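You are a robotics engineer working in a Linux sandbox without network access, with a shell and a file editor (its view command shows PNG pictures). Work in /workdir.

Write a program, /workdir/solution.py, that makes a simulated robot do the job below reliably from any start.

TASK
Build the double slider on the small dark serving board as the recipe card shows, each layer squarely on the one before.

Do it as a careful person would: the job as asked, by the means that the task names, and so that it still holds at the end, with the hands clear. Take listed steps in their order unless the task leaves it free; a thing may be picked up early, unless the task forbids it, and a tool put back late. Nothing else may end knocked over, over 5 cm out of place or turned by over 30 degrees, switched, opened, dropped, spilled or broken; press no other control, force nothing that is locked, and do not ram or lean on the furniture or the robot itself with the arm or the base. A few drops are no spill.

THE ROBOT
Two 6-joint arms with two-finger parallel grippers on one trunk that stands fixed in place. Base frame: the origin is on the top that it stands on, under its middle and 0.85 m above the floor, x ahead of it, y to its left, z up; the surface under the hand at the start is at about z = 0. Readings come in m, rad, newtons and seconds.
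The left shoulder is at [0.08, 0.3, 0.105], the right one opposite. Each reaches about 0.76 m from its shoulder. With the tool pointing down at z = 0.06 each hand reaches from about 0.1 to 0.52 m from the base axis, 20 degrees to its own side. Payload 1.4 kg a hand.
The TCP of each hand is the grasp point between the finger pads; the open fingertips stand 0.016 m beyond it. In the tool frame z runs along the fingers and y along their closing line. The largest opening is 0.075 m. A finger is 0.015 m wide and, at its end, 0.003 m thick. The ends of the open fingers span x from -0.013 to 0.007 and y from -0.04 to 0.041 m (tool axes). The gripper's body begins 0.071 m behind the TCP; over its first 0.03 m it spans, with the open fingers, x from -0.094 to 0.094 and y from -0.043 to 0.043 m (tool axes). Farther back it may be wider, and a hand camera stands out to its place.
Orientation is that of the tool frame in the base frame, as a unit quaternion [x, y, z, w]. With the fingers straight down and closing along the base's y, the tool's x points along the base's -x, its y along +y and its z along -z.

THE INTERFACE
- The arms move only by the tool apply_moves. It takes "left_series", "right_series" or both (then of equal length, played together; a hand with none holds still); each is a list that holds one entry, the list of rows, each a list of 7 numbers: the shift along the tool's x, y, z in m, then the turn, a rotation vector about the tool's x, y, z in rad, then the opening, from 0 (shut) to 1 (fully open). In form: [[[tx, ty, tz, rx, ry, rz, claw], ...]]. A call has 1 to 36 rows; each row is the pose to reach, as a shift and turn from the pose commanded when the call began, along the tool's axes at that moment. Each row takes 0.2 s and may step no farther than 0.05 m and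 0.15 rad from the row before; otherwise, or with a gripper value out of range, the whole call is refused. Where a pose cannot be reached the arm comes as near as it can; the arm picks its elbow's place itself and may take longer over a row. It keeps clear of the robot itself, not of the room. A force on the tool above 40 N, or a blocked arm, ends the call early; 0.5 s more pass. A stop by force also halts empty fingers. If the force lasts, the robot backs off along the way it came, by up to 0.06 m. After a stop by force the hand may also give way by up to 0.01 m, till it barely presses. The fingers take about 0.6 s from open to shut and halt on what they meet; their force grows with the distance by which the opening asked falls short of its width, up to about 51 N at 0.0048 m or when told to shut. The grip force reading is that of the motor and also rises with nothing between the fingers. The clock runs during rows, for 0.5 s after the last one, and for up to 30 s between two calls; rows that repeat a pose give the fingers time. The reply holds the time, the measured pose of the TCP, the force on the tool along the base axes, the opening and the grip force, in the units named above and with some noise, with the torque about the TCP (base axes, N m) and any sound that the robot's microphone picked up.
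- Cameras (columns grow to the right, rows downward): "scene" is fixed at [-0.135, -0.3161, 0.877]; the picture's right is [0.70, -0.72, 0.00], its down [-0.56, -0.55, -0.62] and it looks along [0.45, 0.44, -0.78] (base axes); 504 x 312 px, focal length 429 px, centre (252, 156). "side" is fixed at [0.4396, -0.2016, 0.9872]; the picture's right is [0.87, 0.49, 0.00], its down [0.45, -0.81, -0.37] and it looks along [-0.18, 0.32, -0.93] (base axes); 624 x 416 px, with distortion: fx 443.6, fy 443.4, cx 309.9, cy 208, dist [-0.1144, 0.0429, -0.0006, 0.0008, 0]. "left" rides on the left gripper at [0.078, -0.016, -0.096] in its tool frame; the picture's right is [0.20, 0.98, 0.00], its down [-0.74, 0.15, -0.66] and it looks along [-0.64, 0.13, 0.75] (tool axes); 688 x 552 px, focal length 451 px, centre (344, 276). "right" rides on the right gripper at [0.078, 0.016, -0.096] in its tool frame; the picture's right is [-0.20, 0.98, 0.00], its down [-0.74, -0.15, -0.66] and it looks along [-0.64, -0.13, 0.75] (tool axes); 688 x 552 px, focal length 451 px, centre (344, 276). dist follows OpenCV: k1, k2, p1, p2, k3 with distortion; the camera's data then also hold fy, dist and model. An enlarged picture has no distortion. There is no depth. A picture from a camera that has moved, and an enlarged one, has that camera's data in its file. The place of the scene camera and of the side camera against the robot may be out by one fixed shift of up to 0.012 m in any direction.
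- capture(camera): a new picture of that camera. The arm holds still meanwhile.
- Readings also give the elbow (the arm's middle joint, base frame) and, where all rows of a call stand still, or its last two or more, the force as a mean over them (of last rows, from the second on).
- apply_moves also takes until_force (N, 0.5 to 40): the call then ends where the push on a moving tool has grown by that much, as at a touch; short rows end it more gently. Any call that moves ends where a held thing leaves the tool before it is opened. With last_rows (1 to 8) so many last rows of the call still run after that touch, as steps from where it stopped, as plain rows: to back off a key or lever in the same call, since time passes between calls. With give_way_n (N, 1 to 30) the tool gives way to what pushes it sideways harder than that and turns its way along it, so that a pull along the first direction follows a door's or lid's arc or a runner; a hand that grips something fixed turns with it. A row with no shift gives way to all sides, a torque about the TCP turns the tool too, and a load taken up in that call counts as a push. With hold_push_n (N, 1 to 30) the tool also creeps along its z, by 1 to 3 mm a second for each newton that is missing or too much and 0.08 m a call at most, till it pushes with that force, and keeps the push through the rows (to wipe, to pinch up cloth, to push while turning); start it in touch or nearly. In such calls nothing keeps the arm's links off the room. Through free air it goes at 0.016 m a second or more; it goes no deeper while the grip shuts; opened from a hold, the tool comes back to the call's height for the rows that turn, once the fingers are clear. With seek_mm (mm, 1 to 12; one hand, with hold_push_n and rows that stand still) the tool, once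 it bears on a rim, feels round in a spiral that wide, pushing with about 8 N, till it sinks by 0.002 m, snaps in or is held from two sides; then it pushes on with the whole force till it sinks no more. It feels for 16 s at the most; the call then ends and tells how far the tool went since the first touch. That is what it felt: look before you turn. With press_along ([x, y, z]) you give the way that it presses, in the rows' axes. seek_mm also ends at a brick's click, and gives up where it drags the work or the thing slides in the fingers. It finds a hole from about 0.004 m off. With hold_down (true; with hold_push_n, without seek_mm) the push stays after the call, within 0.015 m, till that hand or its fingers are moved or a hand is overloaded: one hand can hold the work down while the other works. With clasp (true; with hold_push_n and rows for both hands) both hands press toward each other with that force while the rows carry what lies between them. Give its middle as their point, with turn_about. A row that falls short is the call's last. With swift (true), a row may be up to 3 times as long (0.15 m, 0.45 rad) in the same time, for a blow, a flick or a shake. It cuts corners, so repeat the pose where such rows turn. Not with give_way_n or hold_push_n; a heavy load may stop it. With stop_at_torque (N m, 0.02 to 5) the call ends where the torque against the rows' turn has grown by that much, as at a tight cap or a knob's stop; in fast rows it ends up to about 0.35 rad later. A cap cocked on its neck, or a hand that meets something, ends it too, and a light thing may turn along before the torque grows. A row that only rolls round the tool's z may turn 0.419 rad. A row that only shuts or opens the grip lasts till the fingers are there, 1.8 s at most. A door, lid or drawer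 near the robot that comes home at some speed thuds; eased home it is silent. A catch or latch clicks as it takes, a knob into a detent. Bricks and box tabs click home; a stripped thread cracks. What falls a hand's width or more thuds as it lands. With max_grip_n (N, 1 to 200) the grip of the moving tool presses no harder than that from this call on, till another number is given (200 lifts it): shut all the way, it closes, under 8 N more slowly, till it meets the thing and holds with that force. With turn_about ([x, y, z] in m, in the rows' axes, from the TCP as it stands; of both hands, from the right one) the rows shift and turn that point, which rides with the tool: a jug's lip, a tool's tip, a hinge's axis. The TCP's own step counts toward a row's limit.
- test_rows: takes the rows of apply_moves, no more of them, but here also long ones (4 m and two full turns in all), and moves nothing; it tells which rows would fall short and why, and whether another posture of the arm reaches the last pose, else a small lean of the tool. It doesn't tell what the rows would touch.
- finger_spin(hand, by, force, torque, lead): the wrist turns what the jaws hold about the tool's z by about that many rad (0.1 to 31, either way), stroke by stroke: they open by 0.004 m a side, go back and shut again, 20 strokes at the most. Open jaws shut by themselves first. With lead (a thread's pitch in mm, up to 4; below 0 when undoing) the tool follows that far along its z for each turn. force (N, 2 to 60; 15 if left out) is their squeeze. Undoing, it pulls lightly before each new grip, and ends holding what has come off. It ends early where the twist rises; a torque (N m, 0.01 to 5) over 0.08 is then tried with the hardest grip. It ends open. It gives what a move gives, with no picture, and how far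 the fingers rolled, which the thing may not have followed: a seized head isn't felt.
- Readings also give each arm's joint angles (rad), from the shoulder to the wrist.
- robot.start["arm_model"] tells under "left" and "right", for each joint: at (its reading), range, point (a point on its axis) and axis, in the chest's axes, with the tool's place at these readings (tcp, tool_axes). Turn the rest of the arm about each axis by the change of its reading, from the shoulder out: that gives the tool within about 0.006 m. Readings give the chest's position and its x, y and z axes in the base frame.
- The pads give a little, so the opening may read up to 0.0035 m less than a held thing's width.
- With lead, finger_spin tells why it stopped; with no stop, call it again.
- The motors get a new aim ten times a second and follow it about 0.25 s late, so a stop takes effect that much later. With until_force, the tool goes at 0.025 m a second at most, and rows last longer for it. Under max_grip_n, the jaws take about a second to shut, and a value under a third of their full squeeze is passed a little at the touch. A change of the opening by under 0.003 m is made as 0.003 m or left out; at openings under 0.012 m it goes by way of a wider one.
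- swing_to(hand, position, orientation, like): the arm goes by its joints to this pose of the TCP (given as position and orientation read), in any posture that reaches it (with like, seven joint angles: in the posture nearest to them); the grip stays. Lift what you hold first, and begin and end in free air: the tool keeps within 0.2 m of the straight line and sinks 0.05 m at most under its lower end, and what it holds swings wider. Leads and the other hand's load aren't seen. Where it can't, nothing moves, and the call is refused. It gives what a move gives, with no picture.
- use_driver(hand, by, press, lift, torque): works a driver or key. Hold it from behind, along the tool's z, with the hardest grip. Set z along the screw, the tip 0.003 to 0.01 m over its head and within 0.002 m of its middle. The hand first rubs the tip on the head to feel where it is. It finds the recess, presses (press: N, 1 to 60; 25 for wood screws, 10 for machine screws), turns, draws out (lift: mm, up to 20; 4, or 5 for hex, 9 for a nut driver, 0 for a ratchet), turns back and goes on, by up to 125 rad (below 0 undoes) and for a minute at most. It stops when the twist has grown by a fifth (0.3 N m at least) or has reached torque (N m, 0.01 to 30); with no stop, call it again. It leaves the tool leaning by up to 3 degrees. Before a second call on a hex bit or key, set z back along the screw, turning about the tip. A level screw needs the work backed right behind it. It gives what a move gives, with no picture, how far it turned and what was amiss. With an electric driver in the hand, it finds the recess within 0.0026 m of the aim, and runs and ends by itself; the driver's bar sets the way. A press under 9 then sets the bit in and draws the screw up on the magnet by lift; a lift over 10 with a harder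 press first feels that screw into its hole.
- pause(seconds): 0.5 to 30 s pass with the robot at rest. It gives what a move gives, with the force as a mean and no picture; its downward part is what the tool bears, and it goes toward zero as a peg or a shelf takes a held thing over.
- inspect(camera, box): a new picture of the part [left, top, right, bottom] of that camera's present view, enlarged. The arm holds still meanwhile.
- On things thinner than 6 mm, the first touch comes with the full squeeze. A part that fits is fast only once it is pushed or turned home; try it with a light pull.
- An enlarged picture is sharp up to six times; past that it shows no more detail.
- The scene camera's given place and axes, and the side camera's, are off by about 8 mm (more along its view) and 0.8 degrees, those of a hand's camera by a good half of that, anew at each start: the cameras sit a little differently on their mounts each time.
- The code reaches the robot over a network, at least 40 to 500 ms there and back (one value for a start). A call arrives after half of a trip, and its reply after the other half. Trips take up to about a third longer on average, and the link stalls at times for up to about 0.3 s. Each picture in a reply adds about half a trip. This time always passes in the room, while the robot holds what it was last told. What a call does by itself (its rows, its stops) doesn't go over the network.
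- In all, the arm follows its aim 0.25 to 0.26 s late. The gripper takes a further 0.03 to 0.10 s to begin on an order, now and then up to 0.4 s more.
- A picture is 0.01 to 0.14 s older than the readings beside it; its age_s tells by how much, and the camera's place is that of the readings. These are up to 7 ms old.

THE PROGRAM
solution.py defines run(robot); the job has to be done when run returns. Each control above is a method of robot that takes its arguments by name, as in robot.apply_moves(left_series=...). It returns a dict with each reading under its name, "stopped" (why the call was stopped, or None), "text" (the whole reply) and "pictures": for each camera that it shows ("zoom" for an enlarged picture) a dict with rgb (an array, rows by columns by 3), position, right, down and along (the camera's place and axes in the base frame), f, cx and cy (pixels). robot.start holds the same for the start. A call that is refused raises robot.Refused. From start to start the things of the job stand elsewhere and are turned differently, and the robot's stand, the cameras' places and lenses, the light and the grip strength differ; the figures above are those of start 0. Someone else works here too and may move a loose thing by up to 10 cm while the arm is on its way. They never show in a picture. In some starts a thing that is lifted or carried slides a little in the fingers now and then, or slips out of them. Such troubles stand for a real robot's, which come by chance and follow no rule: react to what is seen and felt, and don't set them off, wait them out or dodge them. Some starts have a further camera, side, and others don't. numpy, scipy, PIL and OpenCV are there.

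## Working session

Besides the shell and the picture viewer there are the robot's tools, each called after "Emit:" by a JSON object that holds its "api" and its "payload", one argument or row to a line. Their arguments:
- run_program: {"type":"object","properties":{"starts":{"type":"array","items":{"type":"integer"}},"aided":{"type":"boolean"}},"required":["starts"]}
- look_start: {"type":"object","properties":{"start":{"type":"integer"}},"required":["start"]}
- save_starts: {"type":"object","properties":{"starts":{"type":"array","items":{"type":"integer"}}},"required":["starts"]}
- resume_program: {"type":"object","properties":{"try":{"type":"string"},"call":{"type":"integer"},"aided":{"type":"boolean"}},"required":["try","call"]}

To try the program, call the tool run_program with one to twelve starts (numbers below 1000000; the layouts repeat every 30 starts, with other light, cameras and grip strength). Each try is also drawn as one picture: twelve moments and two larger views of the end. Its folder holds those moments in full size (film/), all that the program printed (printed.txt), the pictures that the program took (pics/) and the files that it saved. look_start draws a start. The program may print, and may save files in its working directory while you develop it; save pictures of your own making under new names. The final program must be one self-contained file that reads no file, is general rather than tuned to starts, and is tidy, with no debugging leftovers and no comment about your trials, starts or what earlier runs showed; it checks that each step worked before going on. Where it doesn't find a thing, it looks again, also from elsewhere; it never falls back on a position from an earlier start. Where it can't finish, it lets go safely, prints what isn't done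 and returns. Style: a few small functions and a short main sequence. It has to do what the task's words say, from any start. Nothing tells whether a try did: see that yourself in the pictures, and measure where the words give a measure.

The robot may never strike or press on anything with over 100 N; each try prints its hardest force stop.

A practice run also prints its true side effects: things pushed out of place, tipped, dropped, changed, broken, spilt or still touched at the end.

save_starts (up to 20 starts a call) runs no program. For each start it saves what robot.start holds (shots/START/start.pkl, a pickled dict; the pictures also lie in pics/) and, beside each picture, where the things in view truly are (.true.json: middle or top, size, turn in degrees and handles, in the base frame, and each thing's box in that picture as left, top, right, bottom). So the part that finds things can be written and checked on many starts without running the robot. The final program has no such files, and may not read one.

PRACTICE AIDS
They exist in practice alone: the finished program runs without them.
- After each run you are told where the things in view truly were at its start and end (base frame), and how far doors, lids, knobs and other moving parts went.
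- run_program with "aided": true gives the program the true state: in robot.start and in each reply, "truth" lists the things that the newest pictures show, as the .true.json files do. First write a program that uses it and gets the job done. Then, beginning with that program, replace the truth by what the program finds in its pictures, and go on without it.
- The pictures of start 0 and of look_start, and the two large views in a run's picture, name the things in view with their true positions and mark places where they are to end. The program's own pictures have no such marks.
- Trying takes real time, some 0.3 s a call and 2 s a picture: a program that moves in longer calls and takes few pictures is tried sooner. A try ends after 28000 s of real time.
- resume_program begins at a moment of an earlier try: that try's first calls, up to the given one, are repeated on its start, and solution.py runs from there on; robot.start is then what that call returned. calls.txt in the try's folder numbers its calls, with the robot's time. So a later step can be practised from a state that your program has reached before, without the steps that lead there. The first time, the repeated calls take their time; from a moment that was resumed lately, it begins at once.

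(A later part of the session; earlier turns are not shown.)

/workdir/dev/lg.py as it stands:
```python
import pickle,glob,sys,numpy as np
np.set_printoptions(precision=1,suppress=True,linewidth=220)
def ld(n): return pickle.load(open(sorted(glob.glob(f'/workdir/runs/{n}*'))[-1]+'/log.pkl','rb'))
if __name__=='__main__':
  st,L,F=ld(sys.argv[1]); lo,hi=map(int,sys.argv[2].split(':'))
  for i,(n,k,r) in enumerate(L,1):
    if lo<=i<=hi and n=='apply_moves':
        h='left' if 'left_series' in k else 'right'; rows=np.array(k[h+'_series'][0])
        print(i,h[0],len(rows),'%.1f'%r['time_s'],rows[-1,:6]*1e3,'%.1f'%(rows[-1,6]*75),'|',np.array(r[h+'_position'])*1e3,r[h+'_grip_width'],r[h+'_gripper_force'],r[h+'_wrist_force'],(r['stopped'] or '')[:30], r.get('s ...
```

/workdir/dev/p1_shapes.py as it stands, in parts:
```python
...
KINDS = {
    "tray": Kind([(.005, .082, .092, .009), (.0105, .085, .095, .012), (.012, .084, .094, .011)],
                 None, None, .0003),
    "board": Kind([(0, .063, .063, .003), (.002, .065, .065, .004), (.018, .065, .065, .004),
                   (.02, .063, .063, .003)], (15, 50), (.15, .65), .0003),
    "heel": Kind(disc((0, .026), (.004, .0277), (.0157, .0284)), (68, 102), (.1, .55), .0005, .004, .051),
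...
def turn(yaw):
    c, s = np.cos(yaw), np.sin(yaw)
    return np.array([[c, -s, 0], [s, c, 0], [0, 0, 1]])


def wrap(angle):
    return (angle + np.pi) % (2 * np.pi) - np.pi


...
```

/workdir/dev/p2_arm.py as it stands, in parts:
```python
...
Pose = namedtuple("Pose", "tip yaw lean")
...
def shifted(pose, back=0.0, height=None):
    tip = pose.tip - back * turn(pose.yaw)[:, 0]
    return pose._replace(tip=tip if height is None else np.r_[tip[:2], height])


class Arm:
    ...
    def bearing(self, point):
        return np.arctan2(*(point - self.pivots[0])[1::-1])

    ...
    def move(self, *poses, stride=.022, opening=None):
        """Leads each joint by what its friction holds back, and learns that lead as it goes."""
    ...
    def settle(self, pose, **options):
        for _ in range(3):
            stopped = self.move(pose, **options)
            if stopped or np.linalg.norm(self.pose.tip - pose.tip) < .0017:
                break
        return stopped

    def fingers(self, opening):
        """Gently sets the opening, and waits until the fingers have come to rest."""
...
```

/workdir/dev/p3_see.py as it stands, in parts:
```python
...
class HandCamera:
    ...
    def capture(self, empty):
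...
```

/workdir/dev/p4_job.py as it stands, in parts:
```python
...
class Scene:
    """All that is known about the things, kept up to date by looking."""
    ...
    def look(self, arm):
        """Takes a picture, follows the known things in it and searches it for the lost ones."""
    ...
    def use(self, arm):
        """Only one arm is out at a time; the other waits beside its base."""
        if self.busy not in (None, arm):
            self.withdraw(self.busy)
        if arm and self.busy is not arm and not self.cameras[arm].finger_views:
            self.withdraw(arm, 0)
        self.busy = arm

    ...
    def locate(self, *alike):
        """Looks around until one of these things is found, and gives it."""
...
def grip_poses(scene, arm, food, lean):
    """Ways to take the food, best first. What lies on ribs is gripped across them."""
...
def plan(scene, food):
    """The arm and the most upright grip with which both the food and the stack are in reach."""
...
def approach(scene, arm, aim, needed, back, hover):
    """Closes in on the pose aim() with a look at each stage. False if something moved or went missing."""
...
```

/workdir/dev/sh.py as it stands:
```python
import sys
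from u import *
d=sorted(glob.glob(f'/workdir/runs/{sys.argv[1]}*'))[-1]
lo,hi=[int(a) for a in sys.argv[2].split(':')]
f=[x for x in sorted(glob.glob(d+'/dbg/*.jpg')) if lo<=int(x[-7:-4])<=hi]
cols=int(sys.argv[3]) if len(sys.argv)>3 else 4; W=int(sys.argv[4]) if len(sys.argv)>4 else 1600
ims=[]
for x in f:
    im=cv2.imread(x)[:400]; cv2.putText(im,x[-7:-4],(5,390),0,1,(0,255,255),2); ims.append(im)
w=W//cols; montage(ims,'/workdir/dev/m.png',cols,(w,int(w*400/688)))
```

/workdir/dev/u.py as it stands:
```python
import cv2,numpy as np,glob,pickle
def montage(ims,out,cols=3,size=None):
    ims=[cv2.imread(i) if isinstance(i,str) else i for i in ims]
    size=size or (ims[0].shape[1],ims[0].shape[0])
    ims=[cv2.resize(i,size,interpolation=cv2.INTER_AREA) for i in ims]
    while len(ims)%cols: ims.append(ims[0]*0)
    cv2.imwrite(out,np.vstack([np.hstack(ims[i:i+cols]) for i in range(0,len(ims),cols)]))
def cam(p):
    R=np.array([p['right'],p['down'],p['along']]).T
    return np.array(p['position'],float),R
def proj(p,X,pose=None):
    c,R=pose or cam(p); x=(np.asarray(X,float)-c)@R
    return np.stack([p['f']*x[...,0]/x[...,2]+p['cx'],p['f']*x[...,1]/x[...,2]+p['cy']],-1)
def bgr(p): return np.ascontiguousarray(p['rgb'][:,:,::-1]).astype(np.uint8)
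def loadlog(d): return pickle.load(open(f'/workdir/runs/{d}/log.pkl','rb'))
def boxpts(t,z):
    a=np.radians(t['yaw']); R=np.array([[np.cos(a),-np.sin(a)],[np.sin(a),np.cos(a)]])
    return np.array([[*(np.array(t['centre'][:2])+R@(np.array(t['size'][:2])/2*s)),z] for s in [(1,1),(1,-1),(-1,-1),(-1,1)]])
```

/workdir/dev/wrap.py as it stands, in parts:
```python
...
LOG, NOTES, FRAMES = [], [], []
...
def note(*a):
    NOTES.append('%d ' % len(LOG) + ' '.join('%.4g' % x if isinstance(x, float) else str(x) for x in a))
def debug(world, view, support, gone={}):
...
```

```bash
cd /workdir/dev; cat > tt.py <<'E'
import sys
from lg import *
st,L,F=ld(sys.argv[1]); lo,hi=map(int,sys.argv[2].split(':')); nm=sys.argv[3]
for i,(n,k,r) in enumerate(L,1):
    if lo<=i<=hi and 'truth' in r:
        for t in r['truth']:
            if nm in t['name']: print(i,n[:3],{a:b for a,b in t.items() if a not in('name','box')})
E
python3 tt.py 011_start5 54:72 lettuce; python3 tt.py 011_start4 44:56 lettuce; python3 lg.py 011_start5 53:72
```

```text
54 cap {'centre': [0.307, 0.169, 0.013], 'corners': [[0.334, 0.19, 0.013], [0.287, 0.198, 0.013], [0.28, 0.148, 0.013], [0.327, 0.142, 0.013]], 'top_z': 0.014, 'own_corners': [[0.287, 0.198, 0.013], [0.28, 0.148, 0.013], [0.327, 0.142, 0.013], [0.334, 0.19, 0.013]], 'lies_open': 1.0}
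55 app {'centre': [0.307, 0.169, 0.013], 'corners': [[0.334, 0.19, 0.013], [0.287, 0.198, 0.013], [0.28, 0.148, 0.013], [0.327, 0.142, 0.013]], 'top_z': 0.014, 'own_corners': [[0.287, 0.198, 0.013], [0.28, 0.148, 0.013], [0.327, 0.142, 0.013], [0.334, 0.19, 0.013]], 'lies_open': 1.0}
56 cap {'centre': [0.307, 0.169, 0.013], 'corners': [[0.334, 0.19, 0.013], [0.287, 0.198, 0.013], [0.28, 0.148, 0.013], [0.327, 0.142, 0.013]], 'top_z': 0.014, 'own_corners': [[0.287, 0.198, 0.013], [0.28, 0.148, 0.013], [0.327, 0.142, 0.013], [0.334, 0.19, 0.013]], 'lies_open': 1.0}
57 app {'centre': [0.309, 0.167, 0.024], 'corners': [[0.338, 0.174, 0.017], [0.294, 0.197, 0.029], [0.28, 0.157, 0.021], [0.328, 0.14, 0.02]], 'top_z': 0.036, 'own_corners': [[0.289, 0.195, 0.032], [0.283, 0.153, 0.016], [0.328, 0.14, 0.02], [0.331, 0.184, 0.012]], 'lies_open': 0.95}
58 app {'centre': [0.333, 0.181, 0.013], 'corners': [[0.361, 0.161, 0.013], [0.354, 0.209, 0.013], [0.305, 0.201, 0.013], [0.313, 0.154, 0.013]], 'top_z': 0.014, 'own_corners': [[0.354, 0.209, 0.013], [0.305, 0.201, 0.013], [0.313, 0.154, 0.013], [0.361, 0.161, 0.013]], 'lies_open': 1.0}
59 cap {'centre': [0.333, 0.181, 0.013], 'corners': [[0.361, 0.161, 0.013], [0.354, 0.209, 0.013], [0.305, 0.201, 0.013], [0.313, 0.154, 0.013]], 'top_z': 0.014, 'own_corners': [[0.354, 0.209, 0.013], [0.305, 0.201, 0.013], [0.313, 0.154, 0.013], [0.361, 0.161, 0.013]], 'lies_open': 1.0}
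60 app {'centre': [0.333, 0.181, 0.013], 'corners': [[0.361, 0.161, 0.013], [0.354, 0.209, 0.013], [0.305, 0.201, 0.013], [0.313, 0.154, 0.013]], 'top_z': 0.014, 'own_corners': [[0.354, 0.209, 0.013], [0.305, 0.201, 0.013], [0.313, 0.154, 0.013], [0.361, 0.161, 0.013]], 'lies_open': 1.0}
61 app {'centre': [0.333, 0.181, 0.013], 'corners': [[0.361, 0.161, 0.013], [0.354, 0.209, 0.013], [0.305, 0.201, 0.013], [0.313, 0.154, 0.013]], 'top_z': 0.014, 'own_corners': [[0.354, 0.209, 0.013], [0.305, 0.201, 0.013], [0.313, 0.154, 0.013], [0.361, 0.161, 0.013]], 'lies_open': 1.0}
62 cap {'centre': [0.333, 0.181, 0.013], 'corners': [[0.361, 0.161, 0.013], [0.354, 0.209, 0.013], [0.305, 0.201, 0.013], [0.313, 0.154, 0.013]], 'top_z': 0.014, 'own_corners': [[0.354, 0.209, 0.013], [0.305, 0.201, 0.013], [0.313, 0.154, 0.013], [0.361, 0.161, 0.013]], 'lies_open': 1.0}
63 app {'centre': [0.333, 0.181, 0.013], 'corners': [[0.361, 0.161, 0.013], [0.354, 0.209, 0.013], [0.305, 0.201, 0.013], [0.313, 0.154, 0.013]], 'top_z': 0.014, 'own_corners': [[0.354, 0.209, 0.013], [0.305, 0.201, 0.013], [0.313, 0.154, 0.013], [0.361, 0.161, 0.013]], 'lies_open': 1.0}
64 cap {'centre': [0.333, 0.181, 0.013], 'corners': [[0.361, 0.161, 0.013], [0.354, 0.209, 0.013], [0.305, 0.201, 0.013], [0.313, 0.154, 0.013]], 'top_z': 0.014, 'own_corners': [[0.354, 0.209, 0.013], [0.305, 0.201, 0.013], [0.313, 0.154, 0.013], [0.361, 0.161, 0.013]], 'lies_open': 1.0}
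65 app {'centre': [0.333, 0.181, 0.013], 'corners': [[0.361, 0.161, 0.013], [0.354, 0.209, 0.013], [0.305, 0.201, 0.013], [0.313, 0.154, 0.013]], 'top_z': 0.014, 'own_corners': [[0.354, 0.209, 0.013], [0.305, 0.201, 0.013], [0.313, 0.154, 0.013], [0.361, 0.161, 0.013]], 'lies_open': 1.0}
66 cap {'centre': [0.333, 0.181, 0.013], 'corners': [[0.361, 0.161, 0.013], [0.354, 0.209, 0.013], [0.305, 0.201, 0.013], [0.313, 0.154, 0.013]], 'top_z': 0.014, 'own_corners': [[0.354, 0.209, 0.013], [0.305, 0.201, 0.013], [0.313, 0.154, 0.013], [0.361, 0.161, 0.013]], 'lies_open': 1.0}
67 app {'centre': [0.332, 0.179, 0.014], 'corners': [[0.36, 0.16, 0.016], [0.353, 0.207, 0.013], [0.304, 0.199, 0.011], [0.312, 0.154, 0.014]], 'top_z': 0.019, 'own_corners': [[0.353, 0.207, 0.013], [0.304, 0.199, 0.011], [0.312, 0.154, 0.014], [0.36, 0.16, 0.016]], 'lies_open': 1.0}
68 app {'centre': [0.332, 0.179, 0.014], 'corners': [[0.36, 0.16, 0.016], [0.353, 0.207, 0.013], [0.304, 0.199, 0.011], [0.312, 0.154, 0.014]], 'top_z': 0.019, 'own_corners': [[0.353, 0.207, 0.013], [0.304, 0.199, 0.011], [0.312, 0.154, 0.014], [0.36, 0.16, 0.016]], 'lies_open': 1.0}
69 app {'centre': [0.333, 0.179, 0.013], 'corners': [[0.361, 0.16, 0.013], [0.354, 0.207, 0.013], [0.305, 0.199, 0.013], [0.313, 0.152, 0.013]], 'top_z': 0.014, 'own_corners': [[0.354, 0.207, 0.013], [0.305, 0.199, 0.013], [0.313, 0.152, 0.013], [0.361, 0.16, 0.013]], 'lies_open': 1.0}
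70 cap {'centre': [0.333, 0.179, 0.013], 'corners': [[0.361, 0.16, 0.013], [0.354, 0.207, 0.013], [0.305, 0.199, 0.013], [0.313, 0.152, 0.013]], 'top_z': 0.014, 'own_corners': [[0.354, 0.207, 0.013], [0.305, 0.199, 0.013], [0.313, 0.152, 0.013], [0.361, 0.16, 0.013]], 'lies_open': 1.0}
71 app {'centre': [0.333, 0.179, 0.013], 'corners': [[0.361, 0.16, 0.013], [0.354, 0.207, 0.013], [0.305, 0.199, 0.013], [0.313, 0.152, 0.013]], 'top_z': 0.014, 'own_corners': [[0.354, 0.207, 0.013], [0.305, 0.199, 0.013], [0.313, 0.152, 0.013], [0.361, 0.16, 0.013]], 'lies_open': 1.0}
72 cap {'centre': [0.333, 0.179, 0.013], 'corners': [[0.361, 0.16, 0.013], [0.354, 0.207, 0.013], [0.305, 0.199, 0.013], [0.313, 0.152, 0.013]], 'top_z': 0.014, 'own_corners': [[0.354, 0.207, 0.013], [0.305, 0.199, 0.013], [0.313, 0.152, 0.013], [0.361, 0.16, 0.013]], 'lies_open': 1.0}
44 cap {'centre': [0.319, 0.177, 0.013], 'corners': [[0.34, 0.151, 0.013], [0.344, 0.199, 0.013], [0.296, 0.204, 0.013], [0.293, 0.154, 0.013]], 'top_z': 0.014, 'own_corners': [[0.296, 0.204, 0.013], [0.293, 0.154, 0.013], [0.34, 0.151, 0.013], [0.344, 0.199, 0.013]], 'lies_open': 1.0}
45 app {'centre': [0.319, 0.177, 0.013], 'corners': [[0.34, 0.151, 0.013], [0.344, 0.199, 0.013], [0.296, 0.204, 0.013], [0.293, 0.154, 0.013]], 'top_z': 0.014, 'own_corners': [[0.296, 0.204, 0.013], [0.293, 0.154, 0.013], [0.34, 0.151, 0.013], [0.344, 0.199, 0.013]], 'lies_open': 1.0}
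46 app {'centre': [0.319, 0.177, 0.013], 'corners': [[0.34, 0.151, 0.013], [0.344, 0.199, 0.013], [0.296, 0.204, 0.013], [0.293, 0.154, 0.013]], 'top_z': 0.014, 'own_corners': [[0.296, 0.204, 0.013], [0.293, 0.154, 0.013], [0.34, 0.151, 0.013], [0.344, 0.199, 0.013]], 'lies_open': 1.0}
47 cap {'centre': [0.319, 0.177, 0.013], 'corners': [[0.34, 0.151, 0.013], [0.344, 0.199, 0.013], [0.296, 0.204, 0.013], [0.293, 0.154, 0.013]], 'top_z': 0.014, 'own_corners': [[0.296, 0.204, 0.013], [0.293, 0.154, 0.013], [0.34, 0.151, 0.013], [0.344, 0.199, 0.013]], 'lies_open': 1.0}
48 app {'centre': [0.321, 0.176, 0.023], 'corners': [[0.345, 0.197, 0.016], [0.297, 0.2, 0.023], [0.295, 0.156, 0.024], [0.342, 0.153, 0.015]], 'top_z': 0.035, 'own_corners': [[0.297, 0.2, 0.023], [0.295, 0.156, 0.024], [0.342, 0.153, 0.015], [0.345, 0.197, 0.016]], 'lies_open': 0.98}
49 app {'centre': [0.321, 0.177, 0.073], 'corners': [[0.344, 0.197, 0.065], [0.297, 0.2, 0.072], [0.295, 0.156, 0.073], [0.341, 0.154, 0.065]], 'top_z': 0.084, 'own_corners': [[0.297, 0.2, 0.072], [0.295, 0.156, 0.073], [0.341, 0.154, 0.065], [0.344, 0.197, 0.065]], 'lies_open': 0.98}
50 cap {'centre': [0.321, 0.177, 0.073], 'corners': [[0.344, 0.197, 0.065], [0.297, 0.2, 0.072], [0.295, 0.156, 0.073], [0.341, 0.154, 0.065]], 'top_z': 0.084, 'own_corners': [[0.297, 0.2, 0.072], [0.295, 0.156, 0.073], [0.341, 0.154, 0.065], [0.344, 0.197, 0.065]], 'lies_open': 0.98}
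51 app {'centre': [0.283, -0.022, 0.078], 'corners': [[0.314, -0.028, 0.07], [0.288, 0.011, 0.077], [0.251, -0.014, 0.08], [0.283, -0.053, 0.071]], 'top_z': 0.09, 'own_corners': [[0.288, 0.011, 0.077], [0.251, -0.014, 0.08], [0.277, -0.052, 0.069], [0.314, -0.028, 0.07]], 'lies_open': 0.99}
52 cap {'centre': [0.283, -0.022, 0.078], 'corners': [[0.314, -0.029, 0.07], [0.288, 0.011, 0.077], [0.251, -0.014, 0.08], [0.283, -0.053, 0.071]], 'top_z': 0.09, 'own_corners': [[0.288, 0.011, 0.077], [0.251, -0.014, 0.08], [0.277, -0.052, 0.069], [0.314, -0.029, 0.07]], 'lies_open': 0.99}
53 app {'centre': [0.274, 0.346, 0.126], 'corners': [[0.302, 0.334, 0.117], [0.295, 0.368, 0.117], [0.245, 0.362, 0.129], [0.255, 0.319, 0.132]], 'top_z': 0.143, 'own_corners': [[0.245, 0.362, 0.129], [0.255, 0.319, 0.132], [0.298, 0.329, 0.115], [0.289, 0.372, 0.115]], 'lies_open': 0.92}
54 app {'centre': [0.274, 0.346, 0.127], 'corners': [[0.302, 0.334, 0.118], [0.295, 0.368, 0.118], [0.245, 0.362, 0.13], [0.255, 0.319, 0.132]], 'top_z': 0.143, 'own_corners': [[0.245, 0.362, 0.13], [0.255, 0.319, 0.132], [0.299, 0.329, 0.116], [0.29, 0.372, 0.115]], 'lies_open': 0.93}
55 cap {'centre': [0.274, 0.346, 0.127], 'corners': [[0.302, 0.334, 0.118], [0.295, 0.368, 0.118], [0.245, 0.362, 0.13], [0.255, 0.319, 0.132]], 'top_z': 0.143, 'own_corners': [[0.245, 0.362, 0.13], [0.255, 0.319, 0.132], [0.299, 0.329, 0.116], [0.29, 0.372, 0.115]], 'lies_open': 0.93}
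56 cap {'centre': [0.274, 0.346, 0.127], 'corners': [[0.302, 0.334, 0.118], [0.295, 0.368, 0.118], [0.245, 0.362, 0.13], [0.255, 0.319, 0.132]], 'top_z': 0.143, 'own_corners': [[0.245, 0.362, 0.13], [0.255, 0.319, 0.132], [0.299, 0.329, 0.116], [0.29, 0.372, 0.116]], 'lies_open': 0.93}
53 l 8 106.3 [-28.8  -2.1  50.9  -0.1  -0.4  -1. ] 73.0 | [304.3 165.6  42.1] 0.0721 0.0 [-6.8, 3.7, -0.8]  
55 l 6 108.5 [ 12.5   1.6  19.   16.7  29.  -12.6] 73.0 | [304.6 166.8  28. ] 0.0721 0.1 [-0.7, -0.8, 3.1]  
57 l 3 111.3 [0. 0. 0. 0. 0. 0.] 53.0 | [303.9 167.1  26.7] 0.0528 0.0 [-0.8, -0.5, 2.5]  
58 l 11 114.2 [-11.6  -0.8 -70.7   2.3 -29.8   0. ] 53.0 | [302.9 168.6  83.9] 0.0528 0.1 [-0.6, -0.4, -3.5]  
60 l 3 116.2 [0. 0. 0. 0. 0. 0.] 73.0 | [303.2 168.6  84.1] 0.0731 0.0 [-0.4, -0.9, -3.7]  
61 l 5 117.9 [ 19.6  22.1   1.6 -11.   -1.2 -73.6] 73.0 | [299.7 192.5  89.1] 0.0731 0.1 [4.3, -3.4, 1.9]  
63 l 8 120.5 [-36.4   1.4  51.5 -19.   -5.   -0.6] 73.0 | [330.7 179.9  44.1] 0.0731 0.1 [-6.7, 1.9, -2.4]  
65 l 6 122.7 [14.  -1.9 20.5 16.9 34.1  2.5] 73.0 | [330. 180.  29.] 0.0731 0.0 [-1.8, -0.9, 1.9]  
67 l 3 124.7 [0. 0. 0. 0. 0. 0.] 53.0 | [329.3 179.6  27.7] 0.0668 4.7 [-1.9, -1.1, 3.2]  
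68 l 3 126.0 [0. 0. 0. 0. 0. 0.] 53.0 | [329.4 179.6  27.7] 0.0668 4.3 [-1.2, 0.5, 3.5]  
69 l 11 128.4 [-12.8  -3.8 -72.7 -13.6 -40.9   3.4] 53.0 | [328.5 179.7  56.2] 0.0532 0.1 [1.1, -0.8, -1.2] stopped in row 5 (left hand):  
71 l 17 132.8 [  -7.4 -208.8  -30.8   78.7    1.6  582.5] 53.0 | [257.3 -12.9  88.8] 0.0532 0.1 [-2.8, 6.7, -3.3]  
```

```bash
cd /workdir/dev; cat > tt.py <<'E'
import sys
from lg import *
st,L,F=ld(sys.argv[1]); lo,hi=map(int,sys.argv[2].split(':')); nm=sys.argv[3]; last=None
for i,(n,k,r) in enumerate(L,1):
    if lo<=i<=hi and 'truth' in r:
        s=[]
        for t in r['truth']:
            if nm in t['name']:
                s.append('%s top %s %s %s'%([round(1e3*v) for v in t['centre']],round(1e3*t.get('top_z',0)),[round(1e3*c[2]) for c in t.get('own_corners',[])],t.get('lies_open',t.get('turn',''))))
        if s!=last: print(i,n[:3],*s)
        last=s
E
python3 tt.py 011_start7 40:50 lettuce; python3 lg.py 011_start7 40:46; python3 sh.py 011_start7 41:55 3 1500; cp m.png m1.png; python3 sh.py 011_start6 32:64 4 1600; cp m.png m2.png; grep 'try tomato' ../runs/011_start6/notes.txt | head -5
```

```text
40 app [317, 185, 13] top 14 [13, 13, 13, 13] 1.0
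44 app [317, 190, 13] top 21 [7, 17, 13, 8] 1.0
45 app [317, 191, 13] top 14 [13, 13, 13, 12] 1.0
40 l 8 71.2 [-32.7  -0.8  42.6  39.9   9.9  -4.5] 73.0 | [313.6 188.8  40.6] 0.071 0.0 [-4.8, 1.2, -0.3]  
42 l 6 74.0 [ 10.5   4.1  22.8  -4.9  28.5 -17.4] 73.0 | [313.9 189.7  23.2] 0.071 0.0 [-0.7, -1.0, 2.6]  
44 l 3 77.5 [0. 0. 0. 0. 0. 0.] 53.0 | [313.7 189.7  22.4] 0.0522 0.1 [0.2, -1.1, 3.4]  
45 l 10 80.2 [ -9.   -2.3 -63.9  16.3 -30.8  -1. ] 53.0 | [313.9 189.7  70.8] 0.0522 0.1 [-0.4, 0.1, -4.4]  
60     try tomato 0.37669396 [180. 214.  12.] 0.92/0.36
85     try tomato 0.6666929 [166. 204.  12.] 0.00/0.00
```

View /workdir/dev/m1.png

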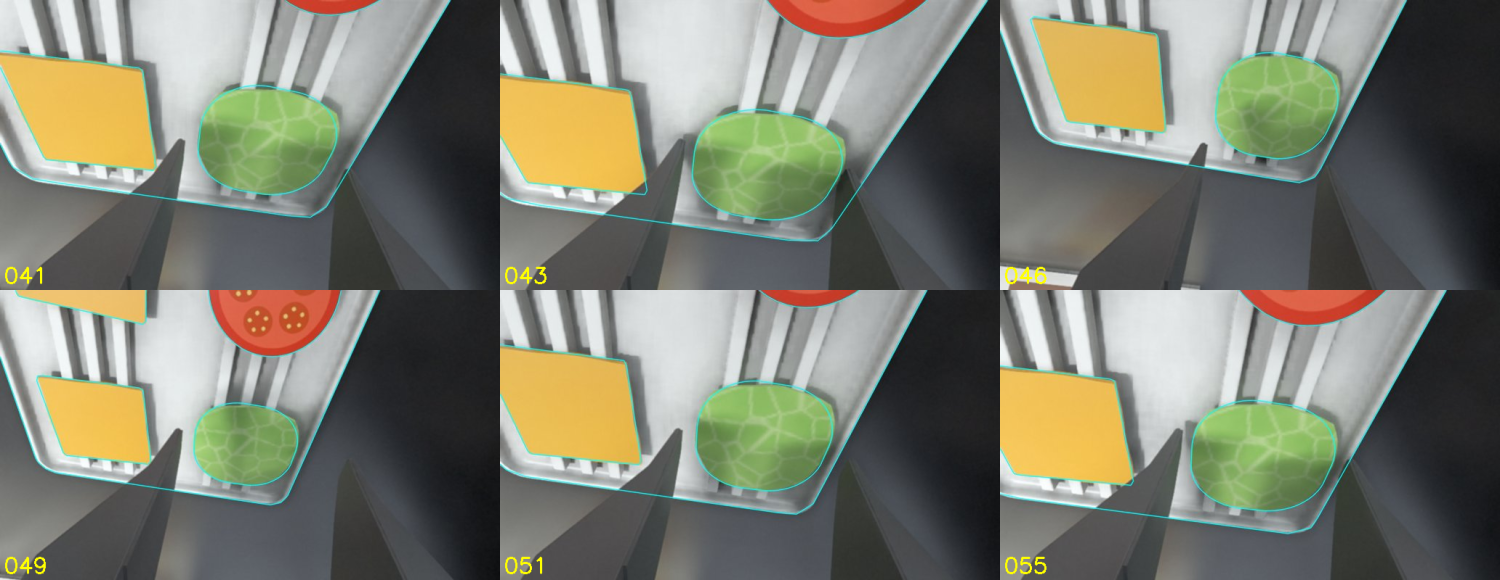

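View /workdir/dev/m2.png

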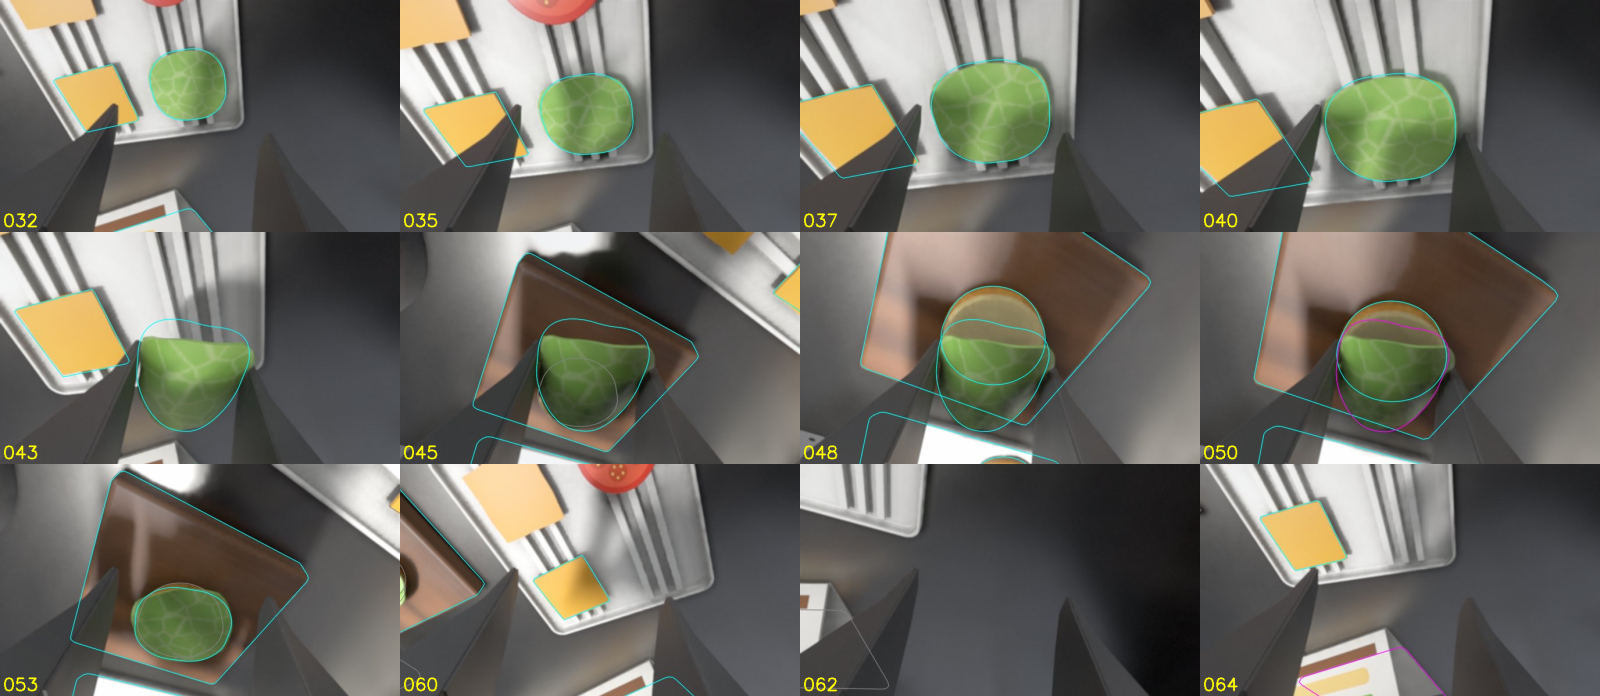

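```bash
cd /workdir/dev; cat build.sh
cat > x3.py <<'E'

def tr(robot, name):
    t = [t for t in LOG[-1][2]['truth'] if name in t['name']]
    t = t[0] if t else None
    return t and '%s top %d %s %s' % ([round(1e3*v) for v in t['centre']], round(1e3*t['top_z']), [round(1e3*c[2]) for c in t['own_corners']], t['lies_open'])

def run(robot):
    scene = Scene(robot)
    food = scene.foods[1]
    for grip in (.044, .035, .026, .017, .010, .035, .026, .017):
        scene.locate(food)
        arm, pose = plan(scene, food) if not scene.board.lost else (scene.arms[0], grip_poses(scene, scene.arms[0], food, .1)[0])
        scene.use(arm); arm.fingers(.069)
        aim = lambda: min(grip_poses(scene, arm, food, pose.lean), key=lambda p: abs(wrap(p.yaw - pose.yaw)))
        ok = approach(scene, arm, aim, [food], .035, food.top + .012 - pose.tip[2])
        note('X grip', grip, ok, tr(robot, 'lettuce'))
        at = arm.pose
        arm.fingers(grip); note('X closed', arm.width, LOG[-1][2]['left_gripper_force'], tr(robot, 'lettuce'))
        food.lost = True
        arm.move(shifted(at, height=.06), stride=.008); note('X lifted', tr(robot, 'lettuce'))
        debug(scene, scene.cameras[arm].capture(False), {})
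        b = arm.bearing(at.tip) - .5
        arm.move(Pose(np.r_[arm.pivots[0, :2] + .3 * turn(b)[:2, 0], .07], b, pose.lean), stride=.018)
        arm.move(shifted(at, height=.06), stride=.018); note('X carried', tr(robot, 'lettuce'))
        debug(scene, scene.cameras[arm].capture(False), {})
        arm.settle(shifted(at, height=.014), stride=.008); note('X lowered', (arm.pose.tip - at.tip) * 1e3, tr(robot, 'lettuce'))
        arm.fingers(.069); note('X opened', tr(robot, 'lettuce'))
        arm.move(shifted(at, .03, .06), stride=.01); note('X left', tr(robot, 'lettuce'))
        scene.look(arm)
E
sh build.sh p1_shapes.py p2_arm.py p3_see.py p4_job.py x3.py
```

```text
cd /workdir/dev; cat "$@" wrap.py > ../solution.py; python3 -c "import ast;ast.parse(open('../solution.py').read())"
```

Emit:
{"api": "run_program", "payload": {
  "starts": [5,7],
  "aided": true
}}

```text
start 5: the program ran to its end; ended at 314 s after 165 calls; force stops 0; side effects: none; picture: runs/012_start5/film.png
truly, at the start (base frame, m): slider heel middle [0.244, -0.22, 0.012]; lettuce leaf middle [0.307, 0.169, 0.013], its own corners [[0.287, 0.198, 0.013], [0.28, 0.148, 0.013], [0.327, 0.142, 0.013], [0.334, 0.19, 0.013]], 100% lying open; tomato slice middle [0.218, 0.182, 0.017]; slider patty middle [0.254, -0.3, 0.011]; slider patty middle [0.344, -0.286, 0.01]; cheddar slice middle [0.207, 0.103, 0.013], its own corners [[0.185, 0.132, 0.013], [0.177, 0.08, 0.013], [0.23, 0.072, 0.013], [0.237, 0.125, 0.013]], 100% lying open; cheddar slice middle [0.296, 0.09, 0.013], its own corners [[0.272, 0.118, 0.013], [0.268, 0.066, 0.013], [0.321, 0.062, 0.013], [0.325, 0.115, 0.013]], 100% lying open; slider crown middle [0.334, -0.211, 0.015]; serving board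 middle [0.303, -0.07, 0.01], turned -90.0 degrees; bun tray middle [0.293, -0.254, 0.006], turned -84.0 degrees; garnish tray middle [0.257, 0.136, 0.006], turned -98.0 degrees; recipe card middle [0.559, -0.052, 0.133], turned -95.0 degrees
truly, at the end (base frame, m): slider heel middle [0.244, -0.22, 0.012]; lettuce leaf middle [0.305, 0.173, 0.014], its own corners [[0.277, 0.191, 0.019], [0.284, 0.152, 0.006], [0.331, 0.152, 0.009], [0.323, 0.198, 0.015]], 98% lying open; tomato slice middle [0.129, 0.2, 0.005]; slider patty middle [0.254, -0.3, 0.011]; slider patty middle [0.344, -0.286, 0.01]; cheddar slice middle [0.209, 0.109, 0.013], its own corners [[0.184, 0.137, 0.013], [0.18, 0.084, 0.013], [0.233, 0.08, 0.013], [0.237, 0.133, 0.013]], 100% lying open; cheddar slice middle [0.296, 0.104, 0.013], its own corners [[0.271, 0.132, 0.013], [0.269, 0.079, 0.013], [0.322, 0.076, 0.013], [0.324, 0.13, 0.013]], 100% lying open; slider crown middle [0.334, -0.211, 0.015]; serving board middle [0.303, -0.07, 0.01], turned -90.0 degrees; garnish tray middle [0.26, 0.146, 0.006], turned -96.0 degrees; bun tray middle [0.293, -0.254, 0.006], turned -84.0 degrees; recipe card middle [0.559, -0.052, 0.133], turned -95.0 degrees

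start 7: the program ran to its end; ended at 446 s after 232 calls; force stops 0; side effects: none; picture: runs/012_start7/film.png
truly, at the start (base frame, m): slider heel middle [0.278, -0.222, 0.012]; lettuce leaf middle [0.317, 0.185, 0.013], its own corners [[0.292, 0.21, 0.013], [0.294, 0.159, 0.013], [0.342, 0.161, 0.013], [0.34, 0.21, 0.013]], 100% lying open; tomato slice middle [0.228, 0.182, 0.017]; slider patty middle [0.277, -0.303, 0.011]; slider patty middle [0.369, -0.301, 0.01]; cheddar slice middle [0.23, 0.102, 0.013], its own corners [[0.202, 0.128, 0.013], [0.204, 0.075, 0.013], [0.257, 0.076, 0.013], [0.256, 0.13, 0.013]], 100% lying open; cheddar slice middle [0.32, 0.105, 0.013], its own corners [[0.291, 0.129, 0.013], [0.296, 0.076, 0.013], [0.349, 0.081, 0.013], [0.344, 0.134, 0.013]], 100% lying open; slider crown middle [0.369, -0.225, 0.015]; serving board middle [0.274, -0.064, 0.01], turned 104.0 degrees; bun tray middle [0.322, -0.263, 0.006], turned -92.0 degrees; garnish tray middle [0.274, 0.144, 0.006], turned -88.0 degrees; recipe card middle [0.653, -0.033, 0.133], turned -90.0 degrees
truly, at the end (base frame, m): slider heel middle [0.278, -0.222, 0.012]; lettuce leaf middle [0.277, 0.096, 0.026], its own corners [[0.274, 0.128, 0.014], [0.243, 0.096, 0.033], [0.278, 0.064, 0.037], [0.31, 0.096, 0.019]], 100% lying open; tomato slice middle [0.134, 0.184, 0.005]; slider patty middle [0.277, -0.303, 0.011]; slider patty middle [0.369, -0.301, 0.01]; cheddar slice middle [0.156, 0.076, 0.024], its own corners [[0.158, 0.113, 0.019], [0.119, 0.078, 0.023], [0.154, 0.038, 0.027], [0.194, 0.074, 0.025]], 100% lying open; cheddar slice middle [0.228, 0.02, 0.031], its own corners [[0.22, 0.056, 0.027], [0.191, 0.012, 0.031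], [0.236, -0.017, 0.034], [0.265, 0.027, 0.03]], 100% lying open; slider crown middle [0.369, -0.225, 0.015]; serving board middle [0.274, -0.064, 0.01], turned 104.0 degrees; garnish tray middle [0.215, 0.075, 0.018], turned -126.0 degrees; bun tray middle [0.322, -0.263, 0.006], turned -92.0 degrees; recipe card middle [0.653, -0.033, 0.133], turned -90.0 degrees
```

```bash
cd /workdir; for s in 5 7; do echo == $s; grep -E ' X |SAYS|Error' runs/012_start$s/notes.txt | cut -c1-130 | head -48; done
```

```text
== 5
12 X grip 0.044 True [307, 169, 13] top 14 [13, 11, 12, 13] 1.0
13 X closed 0.0441 0 [310, 173, 25] top 39 [23, 26, 17, 13] 0.84
14 X lifted [310, 172, 75] top 89 [73, 76, 67, 63] 0.83
17 X carried [310, 171, 74] top 90 [73, 77, 66, 62] 0.84
19 X lowered [-1.1  0.3  4.5] [310, 172, 30] top 45 [29, 33, 21, 17] 0.82
20 X opened [306, 171, 13] top 14 [13, 13, 13, 13] 1.0
21 X left [306, 171, 13] top 14 [13, 13, 13, 13] 1.0
29 X grip 0.035 True [306, 171, 13] top 14 [13, 13, 13, 13] 1.0
30 X closed 0.036 6.9 [310, 172, 24] top 42 [24, 26, 15, 10] 0.76
31 X lifted [310, 174, 74] top 89 [73, 73, 68, 62] 0.76
34 X carried [305, 173, 75] top 90 [73, 74, 70, 64] 0.76
38 X lowered [-1.2  1.2  5.2] [308, 173, 31] top 48 [30, 31, 22, 18] 0.75
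39 X opened [306, 172, 12] top 15 [12, 12, 12, 10] 1.0
40 X left [306, 172, 12] top 15 [12, 12, 12, 10] 1.0
50 X grip 0.026 True [306, 172, 12] top 15 [12, 12, 12, 10] 1.0
52 X closed 0.0367 6.2 [308, 174, 19] top 32 [17, 16, 11, 8] 0.78
53 X lifted [307, 173, 67] top 79 [64, 64, 64, 59] 0.77
56 X carried [305, 173, 69] top 82 [66, 67, 66, 61] 0.77
58 X lowered [-0.6  1.   3.8] [308, 173, 24] top 38 [22, 22, 16, 15] 0.76
59 X opened [306, 173, 12] top 15 [11, 11, 12, 8] 1.0
60 X left [306, 173, 12] top 15 [11, 11, 12, 8] 1.0
70 X grip 0.017 True [306, 173, 12] top 15 [11, 11, 12, 8] 1.0
72 X closed 0.0367 6.8 [309, 175, 19] top 34 [17, 19, 12, 7] 0.77
73 X lifted [308, 176, 69] top 81 [65, 68, 66, 59] 0.76
76 X carried [305, 175, 68] top 82 [65, 68, 65, 59] 0.8
78 X lowered [-0.7  0.7  5.2] [308, 175, 25] top 41 [22, 25, 17, 14] 0.75
79 X opened [307, 178, 12] top 14 [10, 12, 13, 6] 1.0
80 X left [307, 178, 12] top 14 [10, 12, 13, 6] 1.0
91 X grip 0.01 False [307, 178, 12] top 14 [10, 12, 13, 6] 1.0
93 X closed 0.0371 7.2 [306, 179, 17] top 24 [13, 9, 14, 9] 0.78
94 X lifted [304, 181, 68] top 76 [64, 60, 68, 61] 0.8
97 X carried [301, 181, 66] top 76 [63, 59, 64, 59] 0.76
101 X lowered [ 1.  -0.2 -0.3] [305, 181, 23] top 32 [19, 16, 19, 16] 0.78
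102 X opened [305, 179, 12] top 15 [12, 8, 11, 8] 1.0
103 X left [305, 179, 12] top 15 [12, 8, 11, 8] 1.0
111 X grip 0.035 True [305, 179, 12] top 15 [12, 8, 11, 8] 1.0
113 X closed 0.0371 7 [305, 178, 14] top 20 [14, 4, 13, 9] 0.85
114 X lifted [302, 179, 62] top 70 [60, 50, 62, 59] 0.8
117 X carried [301, 179, 64] top 72 [65, 52, 65, 60] 0.84
121 X lowered [-0.1 -0.3  5. ] [305, 179, 19] top 26 [19, 7, 18, 14] 0.82
122 X opened [305, 180, 12] top 15 [13, 7, 12, 6] 1.0
123 X left [305, 180, 12] top 15 [13, 7, 12, 6] 1.0
133 X grip 0.026 True [305, 180, 12] top 15 [13, 7, 12, 6] 1.0
135 X closed 0.0367 6.9 [307, 180, 17] top 29 [19, 11, 14, 5] 0.79
136 X lifted [306, 180, 68] top 78 [68, 61, 70, 59] 0.76
139 X carried [304, 178, 69] top 79 [69, 62, 70, 61] 0.79
142 X lowered [-0.5 -0.9  6.2] [307, 180, 24] top 36 [25, 17, 20, 14] 0.79
143 X opened [307, 180, 12] top 16 [13, 6, 13, 9] 1.0
== 7
12 X grip 0.044 True [317, 185, 13] top 14 [13, 13, 13, 13] 1.0
13 X closed 0.0429 0.3 [318, 191, 18] top 31 [6, 27, 20, 5] 0.9
14 X lifted [316, 196, 12] top 15 [9, 14, 13, 8] 1.0
17 X carried [316, 196, 12] top 15 [9, 14, 13, 8] 1.0
19 X lowered [-0.8  0.1  5.4] [316, 196, 12] top 15 [9, 13, 13, 8] 1.0
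20 X opened [316, 196, 12] top 14 [9, 14, 13, 8] 1.0
21 X left [316, 196, 12] top 15 [9, 14, 13, 8] 1.0
29 X grip 0.035 True [316, 196, 12] top 15 [9, 14, 13, 8] 1.0
31 X closed 0.0622 6.7 [316, 195, 14] top 21 [6, 18, 19, 5] 1.0
32 X lifted [316, 195, 61] top 72 [45, 62, 70, 58] 1.0
35 X carried [311, 193, 62] top 74 [45, 63, 73, 59] 1.0
39 X lowered [-1.2 -0.2  5.5] [313, 194, 19] top 30 [9, 21, 30, 10] 1.0
40 X opened [316, 192, 13] top 17 [9, 16, 15, 7] 1.0
41 X left [316, 192, 12] top 14 [10, 13, 13, 8] 1.0
51 X grip 0.026 True [316, 192, 12] top 14 [10, 13, 13, 8] 1.0
53 X closed 0.0618 7.2 [316, 192, 16] top 22 [11, 16, 18, 9] 1.0
54 X lifted [316, 192, 65] top 71 [57, 64, 69, 61] 1.0
57 X carried [312, 192, 64] top 70 [55, 63, 68, 59] 1.0
60 X lowered [-0.3  0.3  4. ] [315, 192, 20] top 25 [13, 20, 24, 12] 1.0
61 X opened [316, 190, 12] top 16 [8, 14, 15, 7] 1.0
62 X left [314, 190, 12] top 15 [9, 14, 13, 8] 1.0
72 X grip 0.017 True [314, 190, 12] top 15 [9, 14, 13, 8] 1.0
74 X closed 0.0622 7.1 [314, 189, 16] top 23 [10, 18, 16, 9] 1.0
75 X lifted [313, 190, 64] top 71 [54, 64, 69, 61] 1.0
78 X carried [311, 190, 66] top 74 [54, 65, 72, 63] 1.0
80 X lowered [-1.6 -0.2  4.2] [312, 190, 20] top 27 [10, 21, 26, 14] 1.0
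81 X opened [313, 187, 12] top 15 [9, 13, 13, 8] 1.0
82 X left [313, 187, 12] top 14 [10, 13, 13, 8] 1.0
93 X grip 0.01 True [313, 187, 12] top 14 [10, 13, 13, 8] 1.0
95 X closed 0.0622 6.6 [313, 187, 16] top 23 [11, 17, 17, 8] 1.0
96 X lifted [313, 187, 67] top 74 [56, 65, 72, 63] 1.0
98 SAYS stopped in row 13 (left hand): the held thing left the tool; the commanded pose is now the measured one
99 X carried [263, 74, 26] top 30 [22, 25, 29, 27] 1.0
101 X lowered [ 0.1 -0.4  6.8] [263, 74, 26] top 30 [22, 25, 29, 27] 1.0
102 X opened [263, 74, 26] top 30 [22, 25, 29, 27] 1.0
103 X left [263, 74, 26] top 30 [22, 25, 29, 27] 1.0
119 X grip 0.035 True [263, 74, 25] top 30 [21, 26, 29, 25] 1.0
120 X closed 0.0359 0.6 [275, 88, 35] top 65 [14, 54, 60, 18] 0.38
121 X lifted [271, 82, 27] top 41 [14, 36, 39, 18] 1.0
124 X carried [271, 82, 27] top 41 [14, 36, 39, 18] 1.0
126 X lowered [ 0.  -1.6  5.6] [271, 82, 27] top 41 [14, 36, 39, 18] 1.0
127 X opened [271, 82, 27] top 41 [14, 36, 39, 18] 1.0
128 X left [271, 82, 27] top 41 [14, 36, 39, 18] 1.0
155 X grip 0.026 False [271, 82, 27] top 41 [14, 36, 39, 18] 1.0
156 X closed 0.0259 0.1 [271, 82, 27] top 41 [14, 36, 39, 18] 1.0
157 X lifted [271, 82, 27] top 41 [14, 36, 39, 18] 1.0
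160 X carried [271, 82, 27] top 41 [14, 36, 39, 18] 1.0
164 X lowered [  1.1  -1.4 -46.4] [271, 82, 27] top 41 [14, 36, 39, 18] 1.0
```

```bash
cd /workdir/dev
cat > x3.py <<'E'

def tr(robot, name):
    t = [t for t in LOG[-1][2]['truth'] if name in t['name']]
    t = t[0] if t else None
    return t and '%s top %d %s %s' % ([round(1e3*v) for v in t['centre']], round(1e3*t['top_z']), [round(1e3*c[2]) for c in t['own_corners']], t['lies_open'])

KINDS['lettuce'] = KINDS['lettuce']._replace(tips=-.008)
def run(robot):
    scene = Scene(robot)
    food = scene.foods[1]; home = None
    for grip, second, lean in ((.044, 0, .1), (.044, .028, .1), (.052, 0, .1), (.044, 0, .25), (.044, .028, .25), (.044, .018, .1), (.044, 0, .1), (.044, .028, .1)):
        scene.locate(food)
        arm = scene.arms[0]; pose = grip_poses(scene, arm, food, lean)[0]
        scene.use(arm); arm.fingers(.069)
        def aim():
            p = min(grip_poses(scene, arm, food, pose.lean), key=lambda p: abs(wrap(p.yaw - pose.yaw)))
            return shifted(p, height=.0045 + .006 * np.sin(lean))
        ok = approach(scene, arm, aim, [food], .035, food.top + .012 - pose.tip[2])
        home = home or aim()
        note('X grip', grip, second, lean, ok, (arm.pose.tip - aim().tip) * 1e3, tr(robot, 'lettuce'))
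        at = arm.pose
        arm.fingers(grip); note('X closed', arm.width, LOG[-1][2]['left_gripper_force'], tr(robot, 'lettuce'))
        if arm.width > grip + .004:
            arm.fingers(.069); break
        food.lost = True
        if second:
            arm.move(shifted(at, height=.022), stride=.006); arm.fingers(second)
        arm.move(shifted(at, height=.06), stride=.008); note('X lifted', tr(robot, 'lettuce'))
        debug(scene, scene.cameras[arm].capture(False), {})
        b = arm.bearing(at.tip) - .5
        arm.move(Pose(np.r_[arm.pivots[0, :2] + .3 * turn(b)[:2, 0], .07], b, pose.lean), stride=.018)
        arm.move(shifted(home._replace(lean=lean), height=.06), stride=.018); note('X carried', tr(robot, 'lettuce'))
        debug(scene, scene.cameras[arm].capture(False), {})
        arm.settle(shifted(home._replace(lean=lean), height=.014), stride=.008); note('X lowered', (arm.pose.tip - home.tip) * 1e3, tr(robot, 'lettuce'))
        arm.fingers(.069)
        arm.move(shifted(at, .03, .06), stride=.01); note('X left', tr(robot, 'lettuce'))
        scene.look(arm)
E
sh build.sh p1_shapes.py p2_arm.py p3_see.py p4_job.py x3.py
```

```text
(no output)
```

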